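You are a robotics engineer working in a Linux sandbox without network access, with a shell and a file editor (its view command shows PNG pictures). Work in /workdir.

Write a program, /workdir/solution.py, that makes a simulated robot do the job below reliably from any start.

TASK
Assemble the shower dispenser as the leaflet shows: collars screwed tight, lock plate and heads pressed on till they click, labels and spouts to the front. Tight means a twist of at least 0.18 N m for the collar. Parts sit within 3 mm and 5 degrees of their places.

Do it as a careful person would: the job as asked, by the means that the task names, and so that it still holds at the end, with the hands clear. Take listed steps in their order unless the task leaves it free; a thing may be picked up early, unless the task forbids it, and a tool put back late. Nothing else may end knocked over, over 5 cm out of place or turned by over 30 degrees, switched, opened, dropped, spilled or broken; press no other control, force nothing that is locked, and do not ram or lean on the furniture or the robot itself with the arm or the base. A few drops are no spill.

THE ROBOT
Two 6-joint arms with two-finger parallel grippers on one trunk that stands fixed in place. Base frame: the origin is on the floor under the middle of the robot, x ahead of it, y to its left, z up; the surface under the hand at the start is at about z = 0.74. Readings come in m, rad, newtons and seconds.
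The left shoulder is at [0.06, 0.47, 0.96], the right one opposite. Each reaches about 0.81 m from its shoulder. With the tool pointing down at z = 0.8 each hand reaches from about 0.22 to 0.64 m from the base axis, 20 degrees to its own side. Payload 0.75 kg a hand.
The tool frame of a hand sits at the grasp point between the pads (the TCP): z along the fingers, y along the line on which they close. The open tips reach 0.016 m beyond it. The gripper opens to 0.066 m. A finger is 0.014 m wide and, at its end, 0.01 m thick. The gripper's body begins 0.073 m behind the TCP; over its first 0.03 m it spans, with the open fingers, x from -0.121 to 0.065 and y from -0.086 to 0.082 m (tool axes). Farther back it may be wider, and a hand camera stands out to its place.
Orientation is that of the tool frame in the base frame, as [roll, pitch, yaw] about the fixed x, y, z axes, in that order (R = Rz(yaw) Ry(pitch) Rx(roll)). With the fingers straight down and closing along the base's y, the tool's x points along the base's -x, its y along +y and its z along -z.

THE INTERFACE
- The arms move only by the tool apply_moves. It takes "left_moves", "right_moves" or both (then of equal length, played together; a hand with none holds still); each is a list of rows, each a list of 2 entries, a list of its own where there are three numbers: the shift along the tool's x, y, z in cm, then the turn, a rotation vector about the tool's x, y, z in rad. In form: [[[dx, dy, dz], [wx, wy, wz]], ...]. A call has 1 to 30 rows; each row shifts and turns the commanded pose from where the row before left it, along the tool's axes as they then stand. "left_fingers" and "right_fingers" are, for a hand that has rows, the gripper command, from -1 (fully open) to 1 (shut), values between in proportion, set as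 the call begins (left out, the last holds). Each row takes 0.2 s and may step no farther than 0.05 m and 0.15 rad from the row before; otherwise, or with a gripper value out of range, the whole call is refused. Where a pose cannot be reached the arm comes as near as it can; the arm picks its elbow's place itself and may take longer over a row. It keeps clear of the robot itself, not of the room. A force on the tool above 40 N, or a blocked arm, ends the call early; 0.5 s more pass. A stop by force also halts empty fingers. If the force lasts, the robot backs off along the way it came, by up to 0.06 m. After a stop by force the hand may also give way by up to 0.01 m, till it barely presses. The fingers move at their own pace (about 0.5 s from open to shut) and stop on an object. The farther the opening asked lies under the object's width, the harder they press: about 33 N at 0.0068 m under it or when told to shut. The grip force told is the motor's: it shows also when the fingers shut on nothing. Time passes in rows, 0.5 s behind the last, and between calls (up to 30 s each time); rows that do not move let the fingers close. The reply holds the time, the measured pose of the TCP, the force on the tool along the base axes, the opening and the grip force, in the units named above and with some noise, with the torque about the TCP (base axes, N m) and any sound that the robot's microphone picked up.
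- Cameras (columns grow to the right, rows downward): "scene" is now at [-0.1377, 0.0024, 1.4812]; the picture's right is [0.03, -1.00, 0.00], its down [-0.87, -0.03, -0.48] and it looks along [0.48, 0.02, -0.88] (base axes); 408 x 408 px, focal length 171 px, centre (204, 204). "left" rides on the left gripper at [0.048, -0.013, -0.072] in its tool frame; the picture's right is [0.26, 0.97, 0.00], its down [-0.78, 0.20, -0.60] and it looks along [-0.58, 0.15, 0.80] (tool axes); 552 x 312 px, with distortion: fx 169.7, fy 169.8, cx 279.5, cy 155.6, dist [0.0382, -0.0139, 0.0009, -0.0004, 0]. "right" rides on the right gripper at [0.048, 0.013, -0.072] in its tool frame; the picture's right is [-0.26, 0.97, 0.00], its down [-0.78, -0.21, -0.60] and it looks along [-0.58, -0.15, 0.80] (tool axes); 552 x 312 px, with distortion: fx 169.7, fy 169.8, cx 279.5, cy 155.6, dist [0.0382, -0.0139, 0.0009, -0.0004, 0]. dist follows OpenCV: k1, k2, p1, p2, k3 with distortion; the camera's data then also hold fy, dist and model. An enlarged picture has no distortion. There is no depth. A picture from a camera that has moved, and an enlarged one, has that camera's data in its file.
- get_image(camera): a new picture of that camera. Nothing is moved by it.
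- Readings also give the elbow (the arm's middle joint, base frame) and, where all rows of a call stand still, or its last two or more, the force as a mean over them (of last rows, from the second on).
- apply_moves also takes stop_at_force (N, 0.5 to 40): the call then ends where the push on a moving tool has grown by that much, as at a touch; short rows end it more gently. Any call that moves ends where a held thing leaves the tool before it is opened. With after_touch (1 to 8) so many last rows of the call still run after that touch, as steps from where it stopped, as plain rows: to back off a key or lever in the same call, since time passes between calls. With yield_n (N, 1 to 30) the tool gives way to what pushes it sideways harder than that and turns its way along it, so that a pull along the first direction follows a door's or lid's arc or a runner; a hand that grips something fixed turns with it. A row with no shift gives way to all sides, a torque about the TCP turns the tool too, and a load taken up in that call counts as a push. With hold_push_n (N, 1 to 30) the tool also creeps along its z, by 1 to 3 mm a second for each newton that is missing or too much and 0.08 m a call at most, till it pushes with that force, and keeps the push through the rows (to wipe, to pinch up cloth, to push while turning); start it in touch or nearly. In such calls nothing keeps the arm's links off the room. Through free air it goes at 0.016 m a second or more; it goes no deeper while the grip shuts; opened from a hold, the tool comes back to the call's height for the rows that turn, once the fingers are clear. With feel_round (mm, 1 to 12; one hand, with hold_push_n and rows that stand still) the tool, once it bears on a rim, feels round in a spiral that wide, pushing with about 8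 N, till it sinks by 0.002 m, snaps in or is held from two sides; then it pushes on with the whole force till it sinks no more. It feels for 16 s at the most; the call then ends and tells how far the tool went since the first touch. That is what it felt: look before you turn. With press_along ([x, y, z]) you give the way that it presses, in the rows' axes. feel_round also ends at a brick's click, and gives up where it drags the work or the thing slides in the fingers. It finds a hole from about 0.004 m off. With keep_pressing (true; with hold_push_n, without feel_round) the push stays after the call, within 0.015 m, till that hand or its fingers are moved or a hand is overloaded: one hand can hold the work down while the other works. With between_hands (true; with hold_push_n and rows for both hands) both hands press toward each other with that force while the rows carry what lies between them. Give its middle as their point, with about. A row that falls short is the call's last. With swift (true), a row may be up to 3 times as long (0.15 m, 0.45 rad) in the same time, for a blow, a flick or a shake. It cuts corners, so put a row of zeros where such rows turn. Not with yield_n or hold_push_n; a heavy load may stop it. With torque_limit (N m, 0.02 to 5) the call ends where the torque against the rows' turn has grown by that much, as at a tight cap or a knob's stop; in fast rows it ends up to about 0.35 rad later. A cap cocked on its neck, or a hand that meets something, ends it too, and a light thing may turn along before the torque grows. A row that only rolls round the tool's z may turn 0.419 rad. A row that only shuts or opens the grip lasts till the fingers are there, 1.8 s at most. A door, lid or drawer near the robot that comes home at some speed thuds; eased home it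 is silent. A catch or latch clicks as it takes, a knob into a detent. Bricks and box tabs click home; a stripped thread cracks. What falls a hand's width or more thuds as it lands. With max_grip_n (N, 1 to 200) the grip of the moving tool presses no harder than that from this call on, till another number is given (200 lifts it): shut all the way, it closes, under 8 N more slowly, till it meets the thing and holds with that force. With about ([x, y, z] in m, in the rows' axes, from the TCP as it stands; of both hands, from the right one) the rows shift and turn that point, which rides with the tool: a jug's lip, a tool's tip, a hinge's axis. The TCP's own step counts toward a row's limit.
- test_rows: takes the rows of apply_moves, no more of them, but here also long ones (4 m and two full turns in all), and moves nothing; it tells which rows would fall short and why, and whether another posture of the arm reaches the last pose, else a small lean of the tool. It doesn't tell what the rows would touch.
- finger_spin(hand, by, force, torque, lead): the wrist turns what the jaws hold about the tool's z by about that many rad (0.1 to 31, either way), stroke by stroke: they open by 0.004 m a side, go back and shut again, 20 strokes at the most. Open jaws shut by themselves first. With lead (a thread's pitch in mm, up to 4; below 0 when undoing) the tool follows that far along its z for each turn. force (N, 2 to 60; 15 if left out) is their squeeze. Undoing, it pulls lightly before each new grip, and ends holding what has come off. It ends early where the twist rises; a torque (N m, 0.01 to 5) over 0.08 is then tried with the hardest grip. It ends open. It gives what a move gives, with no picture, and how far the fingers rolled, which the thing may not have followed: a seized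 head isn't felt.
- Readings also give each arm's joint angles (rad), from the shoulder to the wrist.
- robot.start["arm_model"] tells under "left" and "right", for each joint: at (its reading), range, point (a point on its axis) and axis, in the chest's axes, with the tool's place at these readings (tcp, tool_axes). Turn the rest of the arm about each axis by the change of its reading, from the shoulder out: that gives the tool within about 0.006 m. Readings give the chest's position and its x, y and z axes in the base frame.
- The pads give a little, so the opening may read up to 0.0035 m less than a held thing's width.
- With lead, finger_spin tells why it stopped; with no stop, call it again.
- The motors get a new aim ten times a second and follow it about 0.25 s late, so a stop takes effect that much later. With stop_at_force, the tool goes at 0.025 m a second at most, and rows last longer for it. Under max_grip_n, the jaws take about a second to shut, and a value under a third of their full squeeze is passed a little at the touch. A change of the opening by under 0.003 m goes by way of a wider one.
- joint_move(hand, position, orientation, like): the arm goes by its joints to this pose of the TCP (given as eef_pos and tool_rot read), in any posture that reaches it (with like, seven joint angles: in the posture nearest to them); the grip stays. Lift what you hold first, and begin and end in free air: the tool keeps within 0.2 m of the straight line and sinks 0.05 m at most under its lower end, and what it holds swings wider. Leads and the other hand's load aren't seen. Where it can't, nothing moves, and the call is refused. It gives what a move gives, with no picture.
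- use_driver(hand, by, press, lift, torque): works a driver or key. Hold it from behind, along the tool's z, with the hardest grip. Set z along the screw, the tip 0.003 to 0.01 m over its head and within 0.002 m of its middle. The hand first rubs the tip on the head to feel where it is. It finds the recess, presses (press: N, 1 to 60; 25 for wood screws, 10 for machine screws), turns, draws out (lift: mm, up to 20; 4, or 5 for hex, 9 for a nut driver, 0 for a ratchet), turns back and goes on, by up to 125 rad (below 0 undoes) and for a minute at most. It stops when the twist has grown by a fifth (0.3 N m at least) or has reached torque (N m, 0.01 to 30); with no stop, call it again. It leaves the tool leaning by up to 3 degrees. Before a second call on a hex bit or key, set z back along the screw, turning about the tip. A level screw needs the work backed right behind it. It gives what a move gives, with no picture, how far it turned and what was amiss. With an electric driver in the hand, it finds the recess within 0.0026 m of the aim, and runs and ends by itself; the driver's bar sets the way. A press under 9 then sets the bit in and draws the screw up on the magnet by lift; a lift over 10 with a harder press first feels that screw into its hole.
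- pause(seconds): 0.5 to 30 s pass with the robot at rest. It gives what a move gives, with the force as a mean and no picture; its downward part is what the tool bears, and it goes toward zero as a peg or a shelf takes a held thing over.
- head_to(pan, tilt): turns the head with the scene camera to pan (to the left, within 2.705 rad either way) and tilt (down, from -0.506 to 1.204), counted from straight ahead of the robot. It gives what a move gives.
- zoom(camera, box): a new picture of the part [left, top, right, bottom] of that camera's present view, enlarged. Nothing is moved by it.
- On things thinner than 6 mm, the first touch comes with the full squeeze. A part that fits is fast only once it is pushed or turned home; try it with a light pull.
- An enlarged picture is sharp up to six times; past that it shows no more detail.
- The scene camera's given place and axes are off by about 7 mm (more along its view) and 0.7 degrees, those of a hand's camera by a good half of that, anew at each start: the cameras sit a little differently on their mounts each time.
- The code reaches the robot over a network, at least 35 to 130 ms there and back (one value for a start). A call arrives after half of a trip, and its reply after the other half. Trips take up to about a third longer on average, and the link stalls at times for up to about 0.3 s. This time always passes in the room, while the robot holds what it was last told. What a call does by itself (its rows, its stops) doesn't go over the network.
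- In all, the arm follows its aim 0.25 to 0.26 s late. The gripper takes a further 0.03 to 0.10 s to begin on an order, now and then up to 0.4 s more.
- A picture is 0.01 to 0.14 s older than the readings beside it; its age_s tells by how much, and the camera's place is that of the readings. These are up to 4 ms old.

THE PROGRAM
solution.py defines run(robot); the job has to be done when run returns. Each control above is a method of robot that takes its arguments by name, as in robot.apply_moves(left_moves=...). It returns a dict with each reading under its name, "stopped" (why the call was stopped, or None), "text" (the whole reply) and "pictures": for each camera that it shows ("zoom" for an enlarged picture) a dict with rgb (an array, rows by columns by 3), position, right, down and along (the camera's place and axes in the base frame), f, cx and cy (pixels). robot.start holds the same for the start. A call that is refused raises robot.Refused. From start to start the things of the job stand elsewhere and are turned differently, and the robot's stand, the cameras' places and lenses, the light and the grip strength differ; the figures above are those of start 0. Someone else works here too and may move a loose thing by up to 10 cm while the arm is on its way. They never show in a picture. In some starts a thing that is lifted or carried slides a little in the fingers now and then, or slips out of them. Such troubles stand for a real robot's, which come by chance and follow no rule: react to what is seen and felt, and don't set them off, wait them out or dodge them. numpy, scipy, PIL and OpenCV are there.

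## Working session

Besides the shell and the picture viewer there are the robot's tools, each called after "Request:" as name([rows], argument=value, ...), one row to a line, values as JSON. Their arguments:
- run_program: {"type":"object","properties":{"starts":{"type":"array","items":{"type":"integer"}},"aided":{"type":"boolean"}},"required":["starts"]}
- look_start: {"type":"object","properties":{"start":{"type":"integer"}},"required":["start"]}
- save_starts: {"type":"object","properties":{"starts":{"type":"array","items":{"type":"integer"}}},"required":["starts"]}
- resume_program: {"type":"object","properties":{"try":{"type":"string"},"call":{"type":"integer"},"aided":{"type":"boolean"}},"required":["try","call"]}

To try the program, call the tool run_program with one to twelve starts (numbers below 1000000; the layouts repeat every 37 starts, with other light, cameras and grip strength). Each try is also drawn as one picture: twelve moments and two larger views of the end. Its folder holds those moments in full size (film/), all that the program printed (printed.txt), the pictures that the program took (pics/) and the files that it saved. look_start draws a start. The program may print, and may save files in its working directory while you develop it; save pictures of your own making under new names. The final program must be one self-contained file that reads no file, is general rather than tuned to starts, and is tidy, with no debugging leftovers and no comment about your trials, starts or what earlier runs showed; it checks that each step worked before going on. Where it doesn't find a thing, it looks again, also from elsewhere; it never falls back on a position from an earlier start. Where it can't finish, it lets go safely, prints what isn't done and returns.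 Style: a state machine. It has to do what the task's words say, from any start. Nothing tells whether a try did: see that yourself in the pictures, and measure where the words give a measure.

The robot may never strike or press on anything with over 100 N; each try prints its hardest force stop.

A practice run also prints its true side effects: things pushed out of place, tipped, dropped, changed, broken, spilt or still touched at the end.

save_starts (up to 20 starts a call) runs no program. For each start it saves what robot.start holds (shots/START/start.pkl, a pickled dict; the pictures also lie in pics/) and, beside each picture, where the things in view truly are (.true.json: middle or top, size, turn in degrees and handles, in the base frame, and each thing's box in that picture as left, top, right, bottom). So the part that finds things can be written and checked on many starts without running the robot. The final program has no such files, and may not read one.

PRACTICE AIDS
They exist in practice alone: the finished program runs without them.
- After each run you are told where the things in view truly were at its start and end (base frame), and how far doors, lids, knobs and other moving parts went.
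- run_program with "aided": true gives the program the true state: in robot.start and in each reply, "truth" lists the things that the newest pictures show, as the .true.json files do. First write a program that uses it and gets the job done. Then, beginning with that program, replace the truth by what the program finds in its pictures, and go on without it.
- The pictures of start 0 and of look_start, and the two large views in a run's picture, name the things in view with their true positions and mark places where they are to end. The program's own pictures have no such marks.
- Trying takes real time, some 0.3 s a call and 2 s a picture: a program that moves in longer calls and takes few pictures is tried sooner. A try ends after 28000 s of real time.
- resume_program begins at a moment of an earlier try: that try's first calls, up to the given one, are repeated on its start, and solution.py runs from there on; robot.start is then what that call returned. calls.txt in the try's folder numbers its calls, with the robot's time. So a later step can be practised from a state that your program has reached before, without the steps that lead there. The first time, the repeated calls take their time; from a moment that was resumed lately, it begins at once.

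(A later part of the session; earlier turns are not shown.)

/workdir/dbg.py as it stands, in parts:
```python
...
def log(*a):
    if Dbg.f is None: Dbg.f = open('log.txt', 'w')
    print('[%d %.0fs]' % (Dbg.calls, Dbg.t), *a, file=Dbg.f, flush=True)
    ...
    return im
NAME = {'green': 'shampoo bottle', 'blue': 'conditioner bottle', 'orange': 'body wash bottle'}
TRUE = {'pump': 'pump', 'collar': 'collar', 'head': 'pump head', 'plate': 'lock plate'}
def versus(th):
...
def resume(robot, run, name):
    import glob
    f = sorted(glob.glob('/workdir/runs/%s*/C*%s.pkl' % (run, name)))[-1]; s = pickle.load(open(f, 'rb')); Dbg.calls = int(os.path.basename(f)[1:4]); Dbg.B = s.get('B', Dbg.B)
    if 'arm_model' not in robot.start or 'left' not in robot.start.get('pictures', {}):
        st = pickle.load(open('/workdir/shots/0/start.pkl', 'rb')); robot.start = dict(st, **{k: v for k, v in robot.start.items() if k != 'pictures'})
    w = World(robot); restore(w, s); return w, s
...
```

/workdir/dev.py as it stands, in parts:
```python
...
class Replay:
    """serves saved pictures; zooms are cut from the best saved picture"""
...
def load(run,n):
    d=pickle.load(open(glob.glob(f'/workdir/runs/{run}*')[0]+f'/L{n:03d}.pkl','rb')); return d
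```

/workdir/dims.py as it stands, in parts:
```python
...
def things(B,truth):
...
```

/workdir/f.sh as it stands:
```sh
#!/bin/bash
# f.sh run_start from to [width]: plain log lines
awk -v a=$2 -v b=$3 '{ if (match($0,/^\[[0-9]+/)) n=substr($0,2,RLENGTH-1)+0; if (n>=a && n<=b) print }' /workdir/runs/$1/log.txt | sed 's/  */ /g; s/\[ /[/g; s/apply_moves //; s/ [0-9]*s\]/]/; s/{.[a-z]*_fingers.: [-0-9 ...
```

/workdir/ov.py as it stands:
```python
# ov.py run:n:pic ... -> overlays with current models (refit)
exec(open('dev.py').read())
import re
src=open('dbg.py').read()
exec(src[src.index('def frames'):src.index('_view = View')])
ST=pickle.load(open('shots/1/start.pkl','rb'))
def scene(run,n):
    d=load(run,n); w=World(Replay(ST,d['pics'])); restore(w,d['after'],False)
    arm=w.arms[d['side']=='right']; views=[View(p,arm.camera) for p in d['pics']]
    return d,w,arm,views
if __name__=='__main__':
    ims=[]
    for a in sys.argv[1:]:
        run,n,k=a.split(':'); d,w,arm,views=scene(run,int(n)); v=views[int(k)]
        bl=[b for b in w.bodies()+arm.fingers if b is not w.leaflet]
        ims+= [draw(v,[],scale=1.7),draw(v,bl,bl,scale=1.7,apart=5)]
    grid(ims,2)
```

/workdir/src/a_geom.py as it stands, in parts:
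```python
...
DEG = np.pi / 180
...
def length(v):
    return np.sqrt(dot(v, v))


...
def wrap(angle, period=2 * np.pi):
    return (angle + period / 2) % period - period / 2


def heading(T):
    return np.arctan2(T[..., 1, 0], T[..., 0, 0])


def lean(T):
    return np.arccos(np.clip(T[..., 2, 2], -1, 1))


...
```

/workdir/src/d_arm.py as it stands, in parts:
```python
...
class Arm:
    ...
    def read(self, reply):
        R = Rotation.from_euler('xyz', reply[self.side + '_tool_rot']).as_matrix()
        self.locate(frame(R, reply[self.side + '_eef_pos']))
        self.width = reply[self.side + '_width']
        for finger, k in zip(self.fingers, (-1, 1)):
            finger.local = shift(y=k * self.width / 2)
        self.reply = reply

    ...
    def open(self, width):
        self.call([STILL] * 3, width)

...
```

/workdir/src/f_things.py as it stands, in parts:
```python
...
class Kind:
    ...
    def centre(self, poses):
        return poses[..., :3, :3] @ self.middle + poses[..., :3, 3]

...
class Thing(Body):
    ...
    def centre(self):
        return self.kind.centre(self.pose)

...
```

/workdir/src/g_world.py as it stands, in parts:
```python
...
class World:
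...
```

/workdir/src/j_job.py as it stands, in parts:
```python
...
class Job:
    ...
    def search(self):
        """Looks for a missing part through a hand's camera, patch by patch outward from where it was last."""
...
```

View /workdir/v/a.png

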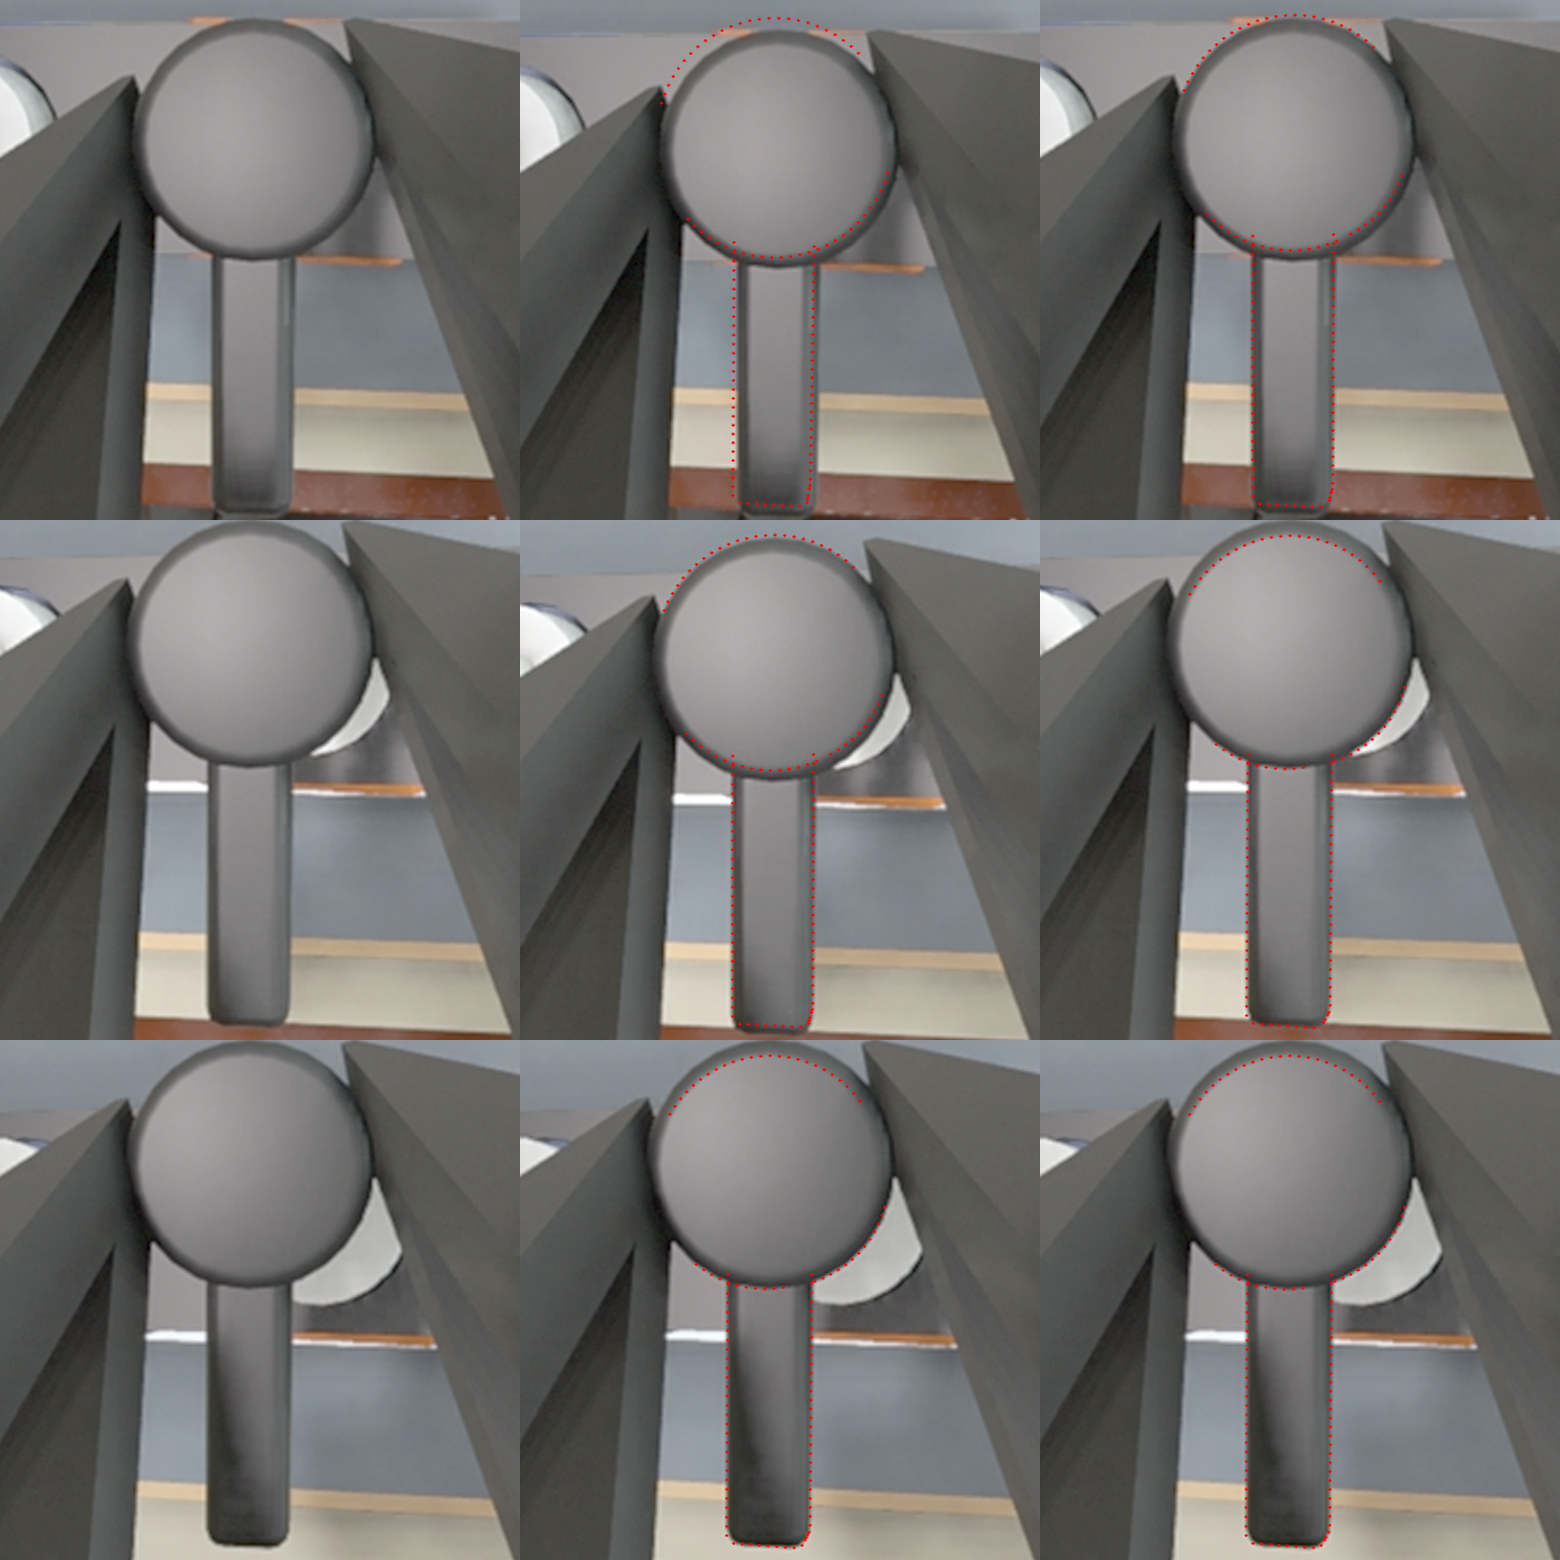

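```bash
cd /workdir && cat > t28.py <<'E'
exec(open('ov.py').read().split("if __name__")[0])
import glob
kind=sys.argv[1]
for rd in sorted(sum([glob.glob('runs/%s*'%r) for r in sys.argv[2:]],[])):
    first=None; rows=[]
    w=World(Replay(ST,[]))
    def flush():
        global rows
        if rows:
            for r in (rows[0],rows[-1]) if len(rows)>1 else rows: print(*r)
            print()
        rows=[]
    for f in sorted(glob.glob(rd+'/L*.pkl')):
        try: d=pickle.load(open(f,'rb'))
        except Exception: continue
        if not d['focus'] or not d['truth']: continue
        i=d['focus'][0]; b=d['before']['things'][i]; a=d['after']['things'][i]; t=w.things[i]
        held=b[5] in (0,1)
        if not held or t.kind.name!=kind: first=None; flush(); continue
        if first is None: first=b[4]
        tool=d['after']['arms'][b[5]]['tool']; out=[]
        c=[x for x in d['truth'] if x['name']==({'pump':'pump','collar':'collar','head':'pump head','plate':'lock plate'}.get(kind) or {'green':'shampoo bottle','blue':'conditioner bottle','orange':'body wash bottle'}[t.colour])]
        if not c: continue
        P=tool@a[4]; tr=min(c,key=lambda x:length(t.kind.centre(P)+d['B']-x['centre']))
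        if P[2,3]<(0.139 if kind=='head' else 0): continue
        for L in (first,a[4]):
            P=tool@L; e=(t.kind.centre(P)+d['B']-tr['centre'])*1e3
            out.append('[%4.1f %4.1f %4.1f] y%3.0f l%2.0f |'%(*e,wrap(heading(P)/DEG-tr['yaw']-90,360),lean(P)/DEG))
        rows.append((rd[5:].replace('start',''),f[-7:-4],'tilt %2.0f'%(np.arccos(-first[2,2])/DEG),*out,'T%d'%tr['tilt']))
    flush()
E
python t28.py head 028 030 031 | grep -v "^$"
```

```text
028_85 131 tilt 30 [-1.2  1.0 -1.4] y -0 l 1 | [-1.2  0.7 -0.7] y  1 l 2 | T3
028_85 134 tilt 30 [-0.5  1.0  0.2] y -1 l 2 | [-0.5  0.6  0.8] y -1 l 0 | T1
028_91 114 tilt 20 [-3.1  1.5 -1.1] y -0 l 2 | [-2.2  1.8 -0.8] y -0 l 4 | T7
028_91 118 tilt 20 [-1.9  1.6 -1.3] y -1 l 3 | [-1.0  1.5 -0.9] y -0 l 0 | T2
030_1 041 tilt  0 [ 0.1  0.1  0.2] y  0 l 1 | [-0.1  0.1 -0.2] y  1 l 3 | T1
030_1 044 tilt  0 [ 0.5  0.4  0.4] y -0 l 3 | [ 0.3  0.3  0.1] y  1 l 0 | T3
030_4 048 tilt 20 [-2.8  1.2 -0.9] y -1 l 1 | [-1.1  1.1 -0.8] y  1 l 6 | T2
030_4 052 tilt 20 [-2.5  0.3 -0.0] y -0 l 5 | [-0.8  0.0  0.1] y  1 l 0 | T4
030_5 048 tilt 30 [ 0.2  0.8 -0.8] y  0 l 1 | [ 0.2  1.0 -0.2] y -0 l 2 | T3
030_5 050 tilt 30 [-0.6  1.0  0.3] y  1 l 2 | [-0.6  1.2  0.9] y  0 l 1 | T0
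031_111 105 tilt  0 [-1.6  1.5 -0.6] y  1 l 1 | [-0.3  0.9 -0.5] y -0 l 5 | T1
031_111 109 tilt  0 [-1.3  0.9 -0.9] y  0 l 4 | [-0.0  0.4 -1.3] y -1 l 1 | T5
031_111 113 tilt  0 [-0.7  1.0 -1.1] y -1 l 1 | [-1.3  0.4  0.4] y  1 l 3 | T0
031_111 116 tilt  0 [-0.9 -0.0 -0.3] y -1 l 4 | [-1.2 -0.7  0.9] y  1 l 1 | T4
031_111 126 tilt 10 [-0.9 -0.1 -0.6] y  1 l 0 | [-0.6  0.4  0.9] y  0 l 1 | T1
031_111 129 tilt 10 [-0.4  0.0 -1.0] y  1 l 1 | [ 0.1  0.1  0.6] y  1 l 1 | T1
031_117 115 tilt 30 [-1.1  0.9 -0.6] y  0 l 1 | [-1.0  1.0 -0.1] y -0 l 1 | T2
031_117 119 tilt 30 [-0.8  0.6 -1.0] y  1 l 2 | [-0.7  0.6 -0.4] y  0 l 1 | T1
031_117 145 tilt 20 [ 1.2 -0.5 -1.9] y -2 l 0 | [-0.6 -1.0  1.1] y -0 l 1 | T1
031_117 148 tilt 20 [ 0.8 -0.7 -2.6] y -2 l 2 | [-1.2 -1.0  0.4] y -1 l 0 | T0
031_117 156 tilt 40 [ 0.2 -0.5 -3.2] y  2 l 0 | [-1.0 -0.5 -2.5] y  1 l 5 | T2
031_117 158 tilt 40 [ 0.7  0.2 -2.5] y  2 l 6 | [-1.0  0.0 -0.9] y  0 l 1 | T6
031_125 111 tilt 30 [-0.6  1.8 -1.0] y -0 l 1 | [-1.7  1.4 -2.9] y  1 l 5 | T1
031_125 116 tilt 30 [-0.3  1.6 -1.1] y -1 l 9 | [-2.7  1.4 -5.3] y  1 l 0 | T10
031_125 126 tilt 30 [-1.0  1.7 -0.8] y -0 l 1 | [-1.2  1.6 -0.5] y -0 l 2 | T0
031_125 164 tilt 30 [ 6.5  1.9 -12.7] y -4 l39 | [ 2.1  1.1 -0.6] y -0 l 1 | T0
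031_130 101 tilt 10 [-1.6  1.4 -1.0] y  0 l 1 | [-0.1  1.6 -0.1] y -0 l 1 | T1
031_130 104 tilt 10 [-1.9  0.6 -1.0] y  0 l 1 | [-0.4  0.8 -0.0] y -0 l 0 | T0
031_130 108 tilt 10 [-1.6  0.7 -1.2] y  1 l 1 | [-0.1  0.8  0.4] y  1 l 2 | T1
031_130 110 tilt 10 [-2.0  0.6 -1.7] y  1 l 1 | [-0.6  0.6 -0.1] y  1 l 0 | T1
031_130 114 tilt 20 [-0.4  0.4 -0.5] y  0 l 0 | [-0.6  0.1  0.6] y  1 l 1 | T1
031_130 116 tilt 20 [-0.5  0.6 -0.4] y  1 l 1 | [-0.6  0.2  0.6] y  1 l 1 | T1
```

```bash
cd /workdir && ./f.sh 031_start125 966 1120 150 | grep -v "^\[[0-9]*\] [lr] [0-9]* F\|pump cr\|arrived\|LOOK" | awk 'NR>6' | head -70
```

```text
[971] STATE carry head
[975] head cr 0.55 c[-12.2 -65.4 188.5] yaw -0.2 lean 1.8 TRUE c[-11. -67. 189.] yaw 0.0 tilt 0 err [-1.2 1.6 -0.5] inhand [-7.3 0.2 18.8 27.7 -0.4 -5
[983] settle False [0.2 -0.6 -1.1 1. 1.5 0.1] -> [-0.6 -0.2 2. -0.1 -0.1 0.2]
[985] head cr 0.67 c[-10.5 -66.3 186.5] yaw -0.4 lean 0.3 TRUE c[-9. -68. 186.] yaw 0.0 tilt 2 err [-1.5 1.7 0.5] inhand [-7.2 0.3 18.8 27.4 -0.7 -50.
[987] settle True [-1.8 0.4 1.1 0.3 0.1 0.3] -> [0.4 -0.1 -1.2 0.3 -0.2 -0.7]
[988] glide True [0.4 -0.2 -25.2 0.3 -0.2 -0.7] -> [0.7 -2.9 -12.2 -0.9 1. 0.1]
[990] RELOCATED head [-5.6 -0.1 3.7 -1.5 -7. -2.1]
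[990] head cr 0.69 c[-14.2 -63.1 171.2] yaw 1.4 lean 7.5 TRUE c[-11. -65. 176.] yaw 0.0 tilt 2 err [-3.2 1.9 -4.8] inhand [-13.4 0.2 22.9 34.1 -4.3 -4
[998] settle False [4.1 -1.9 -5.9 2.7 -7. -1.7] -> [1.1 -1.9 0.8 -0.2 -0.1 -0. ]
[1000] RELOCATED head [1.3 0.2 -6. 0.7 -9.7 1.9]
[1000] head cr 0.77 c[-10.8 -65. 172.6] yaw -0.8 lean 11.2 TRUE c[-9. -66. 173.] yaw -1.0 tilt 11 err [-1.8 1. -0.4] inhand [-10.4 0.2 16.7 42.2 -1. -
[1008] settle False [2.7 0.9 -6.5 -3.4 -10.7 1.2] -> [-2.1 0.4 -2.5 -0.3 0.3 0.1]
[1010] head cr 0.68 c[-7.7 -65.1 166.5] yaw 0.1 lean 0.6 TRUE c[-6. -66. 167.] yaw 0.0 tilt 1 err [-1.7 0.9 -0.5] inhand [-10.4 0.2 16.4 42.7 -1. -38.
[1018] settle False [-0.2 1.5 -2.7 -0.3 -0.5 -0.1] -> [-1.8 -0.3 -1.6 -0.1 0.6 0. ]
[1020] head cr 0.72 c[-5.3 -64.1 166. ] yaw -0.5 lean 1.0 TRUE c[-4. -65. 167.] yaw 0.0 tilt 4 err [-1.3 0.9 -1. ] inhand [-10.4 0.2 16.4 43.7 -0.9 -3
[1024] BRACKET [2. -1. 0.] 0.0
[1028] settle False [-1.9 1.5 -2. -0. -1. 0.4] -> [-1.2 0.2 -1.2 -0.1 0.1 -0. ]
[1028] STATE put_in head
[1029] glide True [-1.2 0.3 -8. -0.1 0.1 -0. ] -> [-1.1 0.3 -7.9 -0.4 0.1 0.1]
[1030] glide True [-1.1 0.3 -10. -0.4 0.1 0.1] -> [-1. 0.3 -10. -0.7 0.1 0.5]
[1031] BRACKET [1. -1. 0.] 0.0
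[1031] r 2 {'hold_push_n': 12, 'feel_round': 4, 'press_along': [-0.7644276794798457, 0.028861777271500473, 0.6440631340620235]} F [5. 11.2 13.8] M 0.0
[1032] glide True [-1.5 -3.3 -0.9 2.1 -2.7 -5.5] -> [-1.5 0.1 -0.6 -0.3 0.1 -0.4]
[1034] head cr 0.71 c[-4.8 -62.7 165.4] yaw -0.4 lean 1.0 TRUE c[-4. -64. 167.] yaw 1.0 tilt 6 err [-0.8 1.3 -1.6] inhand [-9.9 0.1 16.3 44.4 -0.9 -36
[1040] settle True [-2.5 -0.1 -1.5 -0.2 -1. 0.2] -> [-0.3 -0. -1.3 0.7 0.2 -0.1]
[1042] head cr 0.69 c[-6.9 -63. 165.6] yaw -0.0 lean 0.7 TRUE c[-6. -65. 167.] yaw 1.0 tilt 3 err [-0.9 2. -1.4] inhand [-9.8 0. 15.9 44.6 -0.7 -36. ]
[1043] glide True [0. -0.7 -8. 0.7 0. -0.2] -> [-1.1 -1.8 -6.8 0.4 1. -0.6]
[1044] glide True [-1.1 -1.8 -9.9 0.4 1. -0.6] -> [-1.8 -2. -9.5 0.1 1.4 -0.7]
[1045] BRACKET [1. -1. 0.] -1.0
[1045] r 2 {'hold_push_n': 12, 'feel_round': 4, 'press_along': [-0.7930536551506597, 0.010146350419171987, 0.6090672800482367]} F [2.6 2.3 9.7] M -0.0
[1046] glide True [-1.9 -1.8 -0.6 1.2 -1.3 -2.1] -> [-0.5 -0.3 -1. -0.2 -0.2 0. ]
[1048] head cr 0.73 c[-5.3 -63.2 165.6] yaw -0.9 lean 1.2 TRUE c[-5. -65. 168.] yaw 1.0 tilt 8 err [-0.3 1.8 -2.4] inhand [-9.5 0. 15.9 45.2 -0.8 -35.
[1053] BRACKET [1. -2. 0.] -1.0
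[1054] BRACKET [0. -2. 0.] -1.0
[1055] BRACKET [1. -2. 0.] -1.0
[1056] settle False [-2.8 -0.6 -1.4 -0. -1.2 0.5] -> [0.1 -0.4 -1.3 -0.4 -0.1 0.1]
[1058] head cr 0.66 c[-8. -64.1 166. ] yaw -0.5 lean 0.6 TRUE c[-8. -66. 167.] yaw 1.0 tilt 4 err [0. 1.9 -1. ] inhand [-9.4 -0. 15.6 45.2 -0.5 -35.2]
[1060] settle True [-0.7 0.7 -2.1 -0.5 -0.1 0. ] -> [-0. 0.3 -1.9 -0.1 0.1 -0. ]
[1061] glide True [-0. 0.3 -8. -0.1 0.1 -0. ] -> [-1.1 -0.2 -7.6 -0.3 0.4 -0.1]
[1062] glide True [-1.1 -0.2 -10. -0.3 0.4 -0.1] -> [-1.6 -0.4 -9.6 -0.3 0.7 -0.3]
[1063] BRACKET [0. -2. 0.] -1.0
[1063] r 2 {'hold_push_n': 12, 'feel_round': 4, 'press_along': [-0.7957716393258992, 0.01439985466823879, 0.6054255876902727]} F [-3.8 -4.6 12.8] M 0.
[1064] glide True [-2.1 -4.2 -1.4 2.9 -1.8 -3. ] -> [-1.8 0.1 -1.5 -0.7 -0.5 -0.2]
[1066] head cr 0.77 c[-6.2 -64.1 165.7] yaw -0.5 lean 1.0 TRUE c[-6. -66. 167.] yaw 1.0 tilt 6 err [-0.2 1.9 -1.3] inhand [-9.1 -0. 15.5 45.3 -0.3 -35
[1071] settle True [-1.1 0.1 -1.7 -0.8 -0.6 -0. ] -> [-0.1 0.2 -1.3 -0.4 -0.2 0.3]
[1072] glide True [-0.2 0.3 -8. -0.4 -0.2 0.3] -> [-1.2 0.3 -7.5 -0.4 0.5 0.1]
[1073] glide True [-1.2 0.3 -9.9 -0.4 0.5 0.1] -> [-1.6 -0.2 -9.7 -0.3 0.8 -0. ]
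[1074] r 2 {'hold_push_n': 12, 'feel_round': 4, 'press_along': [-0.7983786618947243, 0.010750056921750446, 0.6020597549308343]} F [5.9 12.6 12.1] M -0
[1075] glide True [-1.9 -0.8 -0.8 1.9 -1.5 -0.3] -> [-1.4 1.3 -1. -0.4 -0.1 0.3]
[1077] head cr 0.73 c[-5.6 -64.1 165.3] yaw -1.0 lean 0.4 TRUE c[-5. -66. 168.] yaw 1.0 tilt 8 err [-0.6 1.9 -2.7] inhand [-9. -0.1 15.7 45.5 -0.6 -34
[1085] settle False [-1.9 2.7 -1.3 -0.1 -0.4 0.3] -> [-0.9 0.7 -1.4 -0.5 -0.2 0.3]
[1087] head cr 0.69 c[-6. -62.5 165.3] yaw -1.1 lean 0.7 TRUE c[-6. -65. 168.] yaw 1.0 tilt 9 err [0. 2.5 -2.7] inhand [-9.1 -0.1 15.9 45.6 -0.7 -34.6
[1095] settle False [-2.3 1.5 -1.4 -0.4 -0.5 0.3] -> [-0.5 0.2 -0.8 -0.3 0.5 -0.2]
[1097] RELOCATED head [0.7 -0.2 0.1 2. 3.3 0.1]
[1097] head cr 0.85 c[-8. -62.1 164.9] yaw 1.1 lean 3.4 TRUE c[-8. -64. 167.] yaw 2.0 tilt 5 err [0. 1.9 -2.1] inhand [-8.4 -0.4 15.6 44.3 1.2 -36.3]
[1098] BRACKET [0. -1. 0.] -1.0
[1099] settle True [-1.1 0.7 -1.8 -2.2 2.7 -2. ] -> [0.1 0.4 -1.2 -0.6 -0.3 0.2]
[1101] head cr 0.83 c[-7.8 -60.9 165.4] yaw -0.9 lean 0.7 TRUE c[-8. -62. 168.] yaw 0.0 tilt 9 err [0.2 1.1 -2.6] inhand [-8.4 -0.4 15.6 44.5 1.2 -36.
[1102] glide True [-0.2 0.1 -8.1 -0.4 -0.6 0.2] -> [-0.9 -0.5 -7.6 -0.5 0.2 -0.2]
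[1103] glide True [-0.9 -0.5 -10. -0.5 0.2 -0.2] -> [-0.8 -0.9 -9.9 -0.3 0.6 -0.1]
[1104] BRACKET [-1. -1. 0.] -1.0
[1104] r 2 {'hold_push_n': 12, 'feel_round': 4, 'press_along': [-0.782518175045285, -0.01604110190128219, 0.6224210703162264]} F [9.4 16.1 11.3] M -0.
[1105] glide True [-0.8 -0.9 -1.3 1.9 -2.4 1. ] -> [0.4 0.4 -1.6 -0.1 -0.6 0.3]
[1107] head cr 0.83 c[-8.9 -62.3 165.4] yaw -0.9 lean 0.2 TRUE c[-9. -64. 168.] yaw -1.0 tilt 7 err [0.1 1.7 -2.6] inhand [-8.1 -0.4 15.4 44.3 1.2 -36
[1115] settle False [-0.2 -1.1 -1.6 0.1 -0.2 0.2] -> [0.4 0.4 -1.6 -0.3 -0.2 0.2]
[1117] head cr 0.84 c[-9. -64.4 165.7] yaw -1.0 lean 0.4 TRUE c[-9. -66. 168.] yaw -1.0 tilt 7 err [0. 1.6 -2.3] inhand [-8. -0.5 15.4 44.3 1.3 -36.3]
[1118] settle True [0.7 1.1 -1.9 -0.4 -0.2 0.3] -> [0.2 -0.4 -1.3 -0. 0.5 -0.2]
[1118] TROUBLE Trouble('the head does not go into its place') 
[1118] STATE recover head
[1119] glide True [0. 0. 30. 0. 0. 0.] -> [4.9 4. 26.5 2. -3.2 0.5]
```

```bash
cd /workdir && ./f.sh 031_start125 1335 1400 210 | grep -v "pump cr\|True True\|True False\|False False" | head -60; grep -c . runs/031_start125/log.txt; ./f.sh 031_start125 918 957 200 | grep -v "^\[[0-9]*\] [lr] [0-9]* F\|arrived"
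```

```text
[1335] r 1 F [5.6 -11.7 20.7] M 0.40 w 23.2 g 33 stops so far: 1, the hardest at 40 N
[1335] settle False [-2.8 -2.5 -1.5 -0.2 0.3 -0.1] -> [-2.5 0.8 -0.3 0.5 0.4 0.3]
[1337] LOOK 163 right tool [-7. -49.4 166.5] moved [0.6 0.1 0.2 -0.1 0. -0. ] board 0.72 483 br [-8.9 1.9 -1.5]
[1337] head cr 0.75 c[-13.3 -49.2 163.9] yaw -1.9 lean 0.6 TRUE c[-16. -50. 164.] yaw -2.0 tilt 1 err [2.7 0.8 -0.1] inhand [-9.2 0.6 11.7 53.4 -3.1 -20.5]
[1338] BRACKET [-13. -1. 0.] -3.0
[1338] r 1 F [10.7 9.4 13.6] M 0.39 w 23.2 g 32 stops so far: 1, the hardest at 40 N
[1339] BRACKET [-12. -1. 0.] -3.0
[1339] r 1 F [5.5 -5.6 21.3] M 0.18 w 23.2 g 33 stops so far: 1, the hardest at 40 N
[1340] BRACKET [-14. -1. 0.] -3.0
[1340] r 1 F [11.3 12.5 13.4] M 0.37 w 23.2 g 33 stops so far: 1, the hardest at 40 N
[1341] BRACKET [-12. -1. 0.] -3.0
[1341] r 1 F [4.6 -11.8 22.5] M 0.21 w 23.2 g 33 stops so far: 1, the hardest at 40 N
[1342] BRACKET [-13. -1. 0.] -3.0
[1342] r 1 F [9.1 8.5 12.2] M 0.37 w 23.2 g 33 stops so far: 1, the hardest at 40 N
[1343] r 1 F [10. 9.9 16.2] M 0.25 w 23.3 g 33 stops so far: 1, the hardest at 40 N
[1344] r 1 F [1.9 -17.5 26.3] M 0.24 w 23.3 g 33 stops so far: 1, the hardest at 40 N
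[1345] r 1 F [10.4 8.2 15.6] M 0.43 w 23.2 g 34 stops so far: 1, the hardest at 40 N
[1345] settle False [-2.6 1.4 -0.5 0.6 0.3 0.4] -> [-0.5 -0.3 -1. -0.7 0.1 -0.1]
[1347] LOOK 164 right FAILED tool [-8.7 -48.2 167. ] moved [0.5 -0.1 -0. -0. -0. 0.1] board 0.69 467 br [-8.9 1.9 -1.5]
[1347] head cr 0.75 c[-14.9 -47.9 164.4] yaw -1.3 lean 0.7 TRUE c[-17. -49. 165.] yaw -1.0 tilt 0 err [2.1 1.1 -0.6] inhand [-9.2 0.6 11.7 53.4 -3.1 -20.5]
[1347] TROUBLE Trouble('the right camera does not show the board and the bracket where they were') 
[1347] STATE recover head
[1348] BRACKET [-16. -1. 0.] -3.0
[1348] r 5 F [9.9 6. 2.7] M 0.19 w 23.3 g 33 stops so far: 1, the hardest at 40 N
[1348] glide True [0. 0. 30. 0. 0. 0.] -> [10.7 -1.7 26.6 0.7 -2.4 0.4]
[1348] STATE survey head
[1349] BRACKET [-14. -2. 0.] -3.0
[1349] r 10 F [11.3 14.3 -2.8] M 0.03 w 23.3 g 33 stops so far: 1, the hardest at 40 N
[1350] r 10 F [15.6 6.7 2.2] M 0.07 w 23.3 g 33 stops so far: 1, the hardest at 40 N
[1351] r 9 F [10.5 -0.9 5.1] M 0.01 w 23.3 g 33 stops so far: 1, the hardest at 40 N
[1352] r 9 F [5.5 -3.4 4.8] M -0.03 w 23.3 g 33 stops so far: 1, the hardest at 40 N
[1352] arrived right [1.3 -0.4 -0. -0.2 0.6 0.3]
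[1361] RELOCATED bracket [-1.7 -2. -0. -0. -0. -1. ]
[1361] SURVEY
[1361] STATE carry head
[1362] r 9 F [-8.4 2.2 -3.2] M -0.02 w 23.2 g 33 stops so far: 1, the hardest at 40 N
[1363] r 9 F [-10.9 -2.2 0.1] M -0.06 w 23.3 g 33 stops so far: 1, the hardest at 40 N
[1364] r 9 F [-9.3 -3.9 2.2] M -0.07 w 23.3 g 32 stops so far: 1, the hardest at 40 N
[1365] BRACKET [-14. -1. 0.] -3.0
[1365] r 9 F [3.1 3.4 0.4] M 0.03 w 23.3 g 33 stopped in row 9 (right hand): the force on the tool passed its limit at 40 N (the readings are from after the stop)
[1365] TROUBLE Trouble('the right arm was stopped on its way') 
[1365] STATE recover head
[1366] r 5 F [9. 9.4 -9.3] M 0.12 w 23.3 g 33 stops so far: 2, the hardest at 40 N
[1366] glide True [0. 0. 30. 0. 0. 0.] -> [0.7 1.3 3.9 -0.3 -0.5 0.4]
[1366] STATE survey head
[1367] r 9 F [13.5 6.1 -5.6] M -0.04 w 23.3 g 33 stops so far: 2, the hardest at 40 N
[1368] r 9 F [13.6 1.8 -0.8] M 0.05 w 23.3 g 33 stops so far: 2, the hardest at 40 N
[1369] r 9 F [11.2 -2.1 2.8] M 0.02 w 23.3 g 33 stops so far: 2, the hardest at 40 N
[1370] r 8 F [4.8 -3.8 5. ] M 0.00 w 23.3 g 33 stops so far: 2, the hardest at 40 N
[1370] arrived right [0.6 -1.4 -0.8 -0.1 0.6 0.1]
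[1377] SURVEY
[1377] STATE carry head
[1378] r 9 F [-8.6 1.3 -3.9] M 0.01 w 23.2 g 33 stops so far: 2, the hardest at 40 N
[1379] r 9 F [-11. -2.2 0. ] M -0.09 w 23.3 g 33 stops so far: 2, the hardest at 40 N
[1380] r 9 F [-9.9 -4.4 2.8] M -0.11 w 23.3 g 32 stops so far: 2, the hardest at 40 N
[1381] r 9 F [1.1 2. -1.4] M 0.10 w 23.3 g 33 stopped in row 9 (right hand): the force on the tool passed its limit at 40 N (the readings are from after the stop)
[1381] TROUBLE Trouble('the right arm was stopped on its way') 
[1381] STATE recover head
[1382] r 5 F [9.9 8.5 -9.9] M 0.06 w 23.3 g 33 stops so far: 3, the hardest at 40 N
[1382] glide True [0. 0. 30. 0. 0. 0.] -> [0.6 1. 3.4 -0.5 -0.6 -0. ]
2219
[918] LOOK 117 right tool [-22.1 -77. 198. ] moved [0.1 -0.3 -0. -0.1 -0.1 -0. ] board 0.74 451 br [1.4 -0.5 -0.3]
[918] head cr 0.41 c[-5.7 -66.8 148.7] yaw -1.3 lean 1.2 TRUE c[-4. -70. 161.] yaw 0.0 tilt 35 err [-1.7 3.2 -12.3] 
[918] TROUBLE Trouble('the head has not stayed in its place') 
[918] STATE recover head
[918] STATE survey head
[929] RELOCATED bracket [0.6 0.1 0. 0. 0. -0.1]
[929] SURVEY
[929] False False head cr 0.04 c[-5.7 -66.8 148.7] yaw -1.3 lean 1.2 TRUE c[-4. -70. 161.] yaw 0.0 tilt 35 err [-1.7 3.2 -12.3] 
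[929] STATE search head
[934] LOOK 118 left tool [-92.8 -82.9 105.2] moved [0.4 -0. -0.4 -0.1 -0.1 -0.1] board 0.71 436 br [1.5 -0.2 -0.4]
[934] STATE search head
[937] LOOK 119 left tool [14.7 -9.2 226.7] moved [0.2 0.4 -0.7 -0.1 -0. -0.3] board 0.73 313 br [1.5 -0.9 -0.5]
[937] STATE search head
[940] LOOK 120 left tool [-87.9 116.6 136.6] moved [0.5 -1. -0.5 -0.1 -0. 0.1] board 0.68 458 br [1.5 -1.1 -0.5]
[940] STATE search head
[943] LOOK 121 left tool [88.8 148.8 131.5] moved [0.8 -0.6 0.6 0.1 -0.1 0. ] board 0.79 360 br [1.6 -1.4 -0.4]
[943] STATE inspect head
[944] STATE check head
[946] RELOCATED head [0.4 -7. 3. -7.7 0.5 1. ]
[946] LOOK 122 left tool [103.7 221.8 144.4] moved [0.2 -0.3 0.1 0. -0.1 0.1] board 0.83 372 br [1.6 -1.5 -0.3]
[946] head cr 0.26 c[166.6 146.6 13.7] yaw 176.1 lean 110.1 TRUE c[-4. -70. 161.] yaw 0.0 tilt 35 err [170.6 216.6 -147.3] 
[948] LOOK 123 left tool [103.7 222.1 143.8] moved [-0. 0.3 -0.6 0. 0.1 -0. ] board 0.84 369 br [1.6 -1.5 -0.3]
[948] head cr 0.24 c[165.8 170.4 15. ] yaw 162.1 lean 56.0 TRUE c[-4. -70. 161.] yaw 0.0 tilt 35 err [169.8 240.4 -146. ] 
[948] STATE survey head
[957] RELOCATED bracket [0.8 0.1 0. 0. 0. 0.2]
[957] SURVEY
[957] True False head cr 0.47 c[178.6 189.4 10.4] yaw -107.1 lean 37.0 TRUE c[-4. -70. 161.] yaw 0.0 tilt 35 err [182.6 259.4 -150.6] 
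[957] STATE take 
[957] MOVE cost 1.21 right head head on the pump in the orange bottle from [156.2 -275.5 33.1] z [0.5 -0. -0.9] x [0.9 -0. 0.5] to [-1.3 -66.1 156.6] z [0.5 -0. -0.9] x [0.9 -0. 0.5] w 24.5
```

View /workdir/runs/031_start125/film.png

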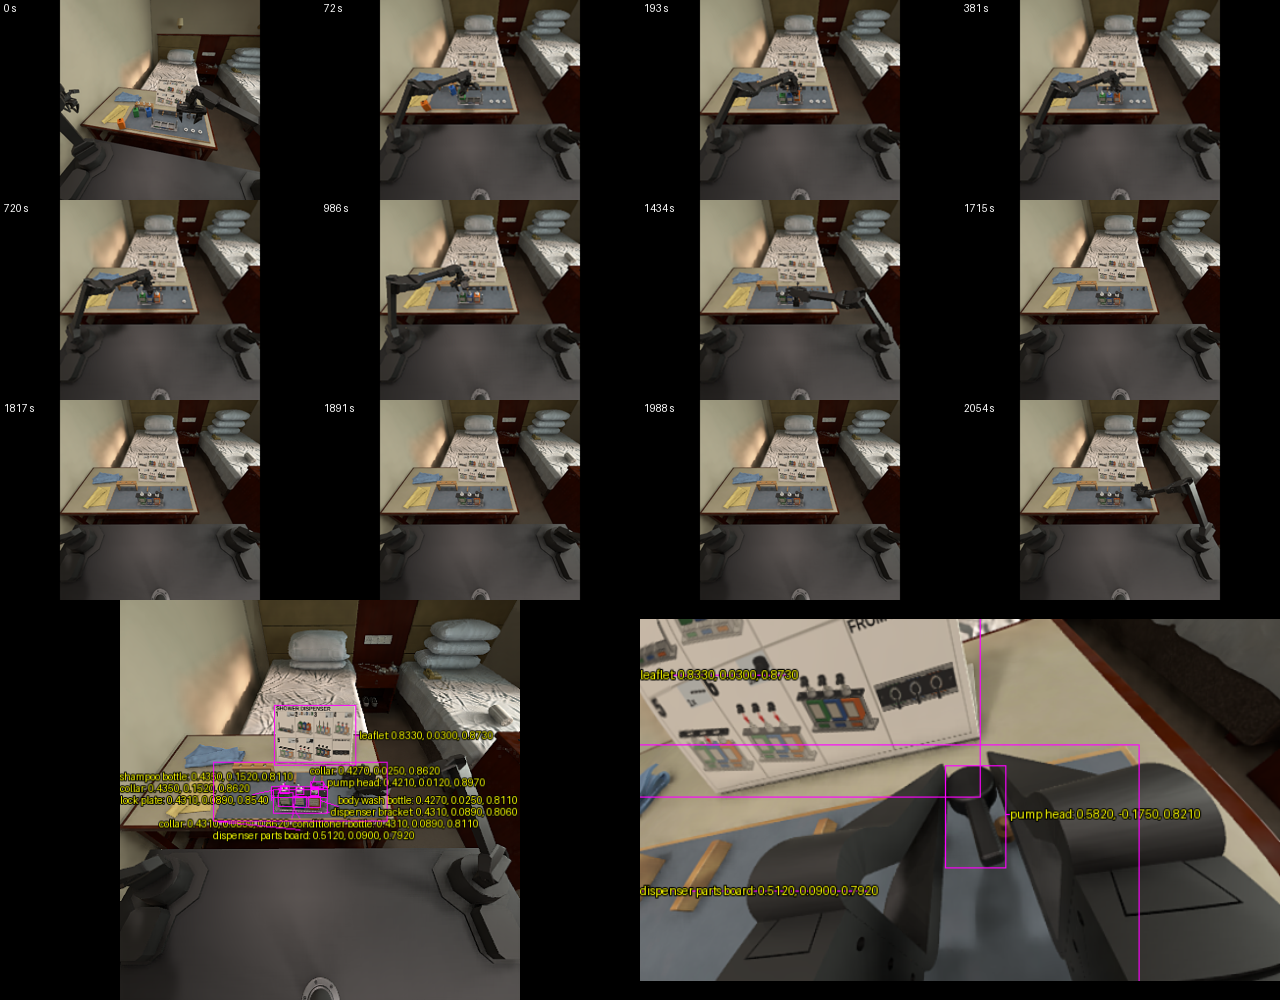

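```bash
cd /workdir && ls runs | cut -c1-3 | uniq -c | tail -14 | tr '\n' ' '; echo; grep -h "TROUBLE" runs/02*/log.txt runs/03*/log.txt | sed 's/.*TROUBLE //' | cut -c1-100 | sort | uniq -c | sort -rn | head -30; echo; grep -c "STATE take" runs/02[0-9]*/log.txt runs/03*/log.txt | awk -F: '{s+=$2} END {print s, "takes"}'; grep -ho "heard:[^|]*" runs/02*/log.txt runs/03*/log.txt | sed 's/[0-9.]\+/N/g' | cut -c1-70 | sort | uniq -c | sort -rn | head; python - <<'E'
import re,glob
for f in sorted(glob.glob('/workdir/runs/0[23]*/log.txt')):
    for l in open(f):
        m=re.search(r'RELOCATED (.*?) \[(.*)\]',l)
        if m:
            v=[float(x) for x in m.group(2).split()]
            if max(map(abs,v[:3]))>4 or max(map(abs,v[3:]))>7: print(f[14:-8],l.split(']')[0],m.group(1),v)
E
```

```text
      1 018       1 019       1 020       1 021       1 022       1 023       1 024       4 025       4 026       4 027       4 028       4 029       4 030       4 031 
     56 ValueError('min() iterable argument is empty') Traceback (most recent call last):
     14 Trouble('the right arm was stopped on its way') 
     13 Trouble('the head does not go into its place')
     11 Trouble('out of reach of the left hand') 
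      9 Trouble('the lock plate is not fast')
      8 Trouble('the part has slipped in the left hand')
      8 Trouble('no spot to set the plate down') 
      4 Trouble('the left camera does not show the board and the bracket where they were') 
      3 Trouble('the right camera does not show the board and the bracket where they were')
      3 Trouble('the left camera does not show the board and the bracket where they were')
      2 Trouble('the head has not stayed in its place')
      2 Trouble('the head cannot be brought over its place')
      1 Trouble('the right camera does not show the board and the bracket where they were') 
      1 Trouble('the right arm was stopped on its way')
      1 Trouble('the pump has not stayed in its place')
      1 Trouble('the part has slipped in the right hand')
      1 Trouble('the left camera does not make out the fingers') 
      1 Trouble('the head has not stayed in its place') 
      1 Trouble('the head does not go into its place') 
      1 Trouble('the head did not come into the fingers')
      1 Trouble('the fingers have met something beside the head') 
      1 Trouble('out of reach of the right hand')

242 takes
     35 heard: snap
      7 heard: snap 
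      1 heard: thud
      1 heard: pop
026_start13 [341 641s collar [-1.6, -0.6, 6.1, -0.2, -0.5, -0.0]
026_start13 [460 904s orange bottle [-5.1, -2.8, 0.6, -1.8, 3.7, 0.4]
026_start13 [782 1626s pump [-4.8, 1.1, 0.1, -0.0, -1.2, -0.0]
026_start13 [985 1866s pump [-2.8, 10.2, -3.8, -3.3, -8.4, -1.0]
026_start13 [1125 2005s head [-1.0, 0.3, 0.7, -0.7, -4.1, 7.5]
026_start2 [68 134s green bottle [-1.3, -0.3, 9.0, 0.2, -0.9, -0.3]
026_start2 [188 326s orange bottle [8.5, 1.7, 3.1, -0.0, -13.2, -1.3]
026_start2 [191 328s orange bottle [9.0, -2.1, 14.3, -2.2, 8.5, 2.8]
026_start2 [832 1600s head [1.8, 0.1, -1.8, -1.3, 1.4, -7.5]
026_start2 [832 1600s pump [-1.2, 3.8, -0.3, 12.8, 10.0, -0.2]
026_start2 [973 1746s pump [0.3, -0.1, 0.8, -8.3, -4.2, 0.1]
026_start2 [1058 1844s head [4.6, -0.5, 1.5, -7.2, 7.3, 1.0]
026_start2 [1073 1877s pump [-0.1, 3.1, -0.8, 12.3, 8.1, -0.1]
026_start2 [1117 1914s head [-2.4, 0.1, -1.2, 1.7, -11.3, 0.5]
026_start2 [1127 1923s head [-3.8, 0.4, 2.6, -2.0, -9.6, -1.5]
026_start2 [1256 2093s head [-1.0, -0.6, 1.1, 14.4, 5.7, -1.0]
026_start2 [1274 2130s pump [-0.0, 3.5, -0.9, 12.6, 7.7, -0.3]
026_start4 [870 1488s head [-1.0, 0.0, -1.2, 0.5, -7.9, -1.5]
026_start4 [907 1519s pump [-1.1, -2.5, -0.6, -7.2, -0.5, -0.1]
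026_start4 [1018 1644s head [-1.1, 0.1, -1.3, 0.2, -8.4, -1.4]
026_start4 [1242 1873s head [-1.2, 0.0, -1.1, 0.6, -8.3, -1.5]
026_start4 [1368 1975s pump [-1.2, 0.0, 1.8, -0.5, 7.2, 0.0]
026_start4 [1378 1983s head [-1.6, 0.1, -0.6, -0.4, -8.6, -1.8]
026_start4 [1396 2032s pump [-1.9, -0.7, 3.8, 0.7, 8.1, 0.0]
026_start4 [1419 2051s pump [-2.8, 7.5, 1.6, -2.4, -2.6, 0.0]
026_start4 [1428 2058s pump [-4.5, -0.2, -0.2, -5.1, -3.6, 0.2]
026_start4 [1446 2072s pump [6.4, 2.2, 0.8, -0.8, -0.5, -0.0]
026_start4 [1457 2084s head [-6.8, -4.7, 1.3, 0.2, 0.7, 4.3]
026_start4 [1459 2084s head [7.4, 0.7, 2.1, -0.5, 1.9, -1.6]
026_start4 [1475 2138s head [-3.2, 1.2, 10.8, -1.1, -13.0, 2.6]
026_start4 [1542 2258s pump [-2.9, 5.5, -0.2, 2.6, -0.6, 0.0]
026_start4 [1545 2260s pump [-0.7, -5.7, 0.7, -7.9, 0.8, 0.2]
026_start4 [1560 2273s head [-1.0, -0.1, -8.4, -0.6, -3.9, 0.0]
026_start4 [1595 2302s pump [-3.8, 4.2, 0.9, 7.5, -0.4, 0.0]
026_start4 [1613 2317s head [-0.4, -0.1, -4.2, -0.2, -2.0, -0.6]
026_start6 [90 200s orange bottle [3.4, 1.9, -6.0, 2.1, -1.9, -0.5]
026_start6 [346 645s collar [-7.8, 2.6, 2.8, 1.1, 2.5, -4.2]
026_start6 [351 662s collar [-7.1, -1.0, -2.7, 1.4, 5.2, -4.8]
026_start6 [373 735s collar [7.9, -2.0, 3.6, -0.4, 6.1, 2.5]
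026_start6 [379 756s collar [-2.4, -0.7, 1.0, -0.0, -7.2, 0.2]
026_start6 [393 830s collar [-5.5, -2.5, 6.7, -0.0, -0.3, 0.1]
026_start6 [408 887s collar [-8.7, 1.4, 3.3, 0.6, 4.7, -2.7]
026_start6 [410 887s collar [-16.2, -2.5, -0.9, -0.0, 0.2, 0.3]
026_start6 [413 905s collar [2.6, 4.9, 1.6, -0.1, 5.3, 0.0]
026_start6 [419 925s collar [-4.7, -0.9, -1.9, 0.1, -1.8, 1.6]
026_start6 [636 1479s collar [10.3, -3.8, 4.2, 0.4, 1.7, -1.4]
026_start6 [660 1534s collar [-2.3, 2.0, 6.7, 0.1, 3.0, 0.1]
026_start6 [696 1634s collar [6.5, 1.1, 2.3, -0.8, 1.5, 2.9]
026_start6 [701 1648s collar [7.7, -1.6, 1.0, -0.9, -3.7, 3.2]
026_start6 [726 1713s collar [2.8, 0.5, 6.6, -0.0, -2.2, -0.0]
026_start6 [743 1762s collar [0.8, 0.6, 10.3, 0.0, 0.0, 0.0]
027_start11 [261 358s head [-1.4, 2.6, -8.2, 0.1, 0.2, -2.2]
027_start11 [282 407s head [0.4, 2.5, -3.7, -2.5, -2.5, -7.5]
027_start24 [101 122s collar [3.6, -5.1, 2.4, 2.2, -0.5, 0.2]
027_start24 [103 122s collar [-3.5, -6.6, 0.4, 6.9, -8.9, 1.0]
027_start24 [214 297s head [1.6, 1.2, 1.5, 3.4, -7.7, 2.6]
027_start24 [228 313s head [4.5, 1.2, -1.3, -1.5, 10.6, 2.0]
027_start24 [248 331s head [-0.9, -0.1, 0.4, 1.4, -13.5, 0.8]
028_start103 [21 30s green bottle [-0.8, 0.9, 5.5, 0.2, -0.5, 0.3]
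028_start85 [861 1176s head [2.2, -6.6, 1.9, 2.8, -0.9, 4.1]
028_start85 [1075 1498s head [0.8, -2.7, 5.6, 6.5, -6.9, 4.3]
028_start85 [1080 1515s head [-0.5, 3.0, 1.3, 9.3, 0.3, -4.4]
028_start85 [1124 1564s head [-1.6, 0.6, -3.0, -4.1, -12.8, 0.8]
028_start91 [986 1293s head [0.3, 1.2, -0.9, -0.6, -2.8, -13.7]
030_start4 [325 411s head [-8.2, 1.6, 6.6, 0.8, 0.6, -0.6]
030_start5 [304 365s plate [2.8, -0.2, -8.9, -0.3, 4.9, -0.5]
031_start111 [24 39s green bottle [7.2, 0.6, -10.3, -8.5, -1.4, -0.4]
031_start117 [75 98s orange bottle [6.1, -2.2, -7.4, 1.0, -1.4, 1.4]
031_start117 [763 1017s plate [1.5, 0.3, -5.8, 2.7, -0.6, 0.8]
031_start117 [790 1050s head [-2.2, -0.6, 0.4, -2.9, 10.0, 0.5]
031_start117 [938 1255s head [-2.3, -0.1, 0.5, -2.3, 7.8, -2.6]
031_start117 [1002 1350s head [0.2, -0.2, -5.1, 1.3, 2.7, -0.2]
031_start125 [149 185s orange bottle [-0.2, -0.5, 7.0, -0.3, 0.1, 2.7]
031_start125 [285 325s pump [-6.0, 5.1, 0.1, 0.3, 2.2, 0.0]
031_start125 [358 410s collar [7.2, -5.6, -3.2, -2.2, 1.1, 0.0]
031_start125 [796 1035s plate [0.2, -0.2, -6.9, -1.0, 4.3, -0.2]
031_start125 [946 1208s head [0.4, -7.0, 3.0, -7.7, 0.5, 1.0]
031_start125 [990 1258s head [-5.6, -0.1, 3.7, -1.5, -7.0, -2.1]
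031_start125 [1000 1265s head [1.3, 0.2, -6.0, 0.7, -9.7, 1.9]
031_start125 [1208 1546s head [-1.1, 0.2, -1.6, 0.5, -8.5, -0.5]
031_start130 [107 143s orange bottle [1.6, -0.4, -5.8, 0.1, -2.7, -1.1]
031_start130 [343 398s pump [-3.3, 5.1, 0.4, 1.0, -0.1, 0.0]
```

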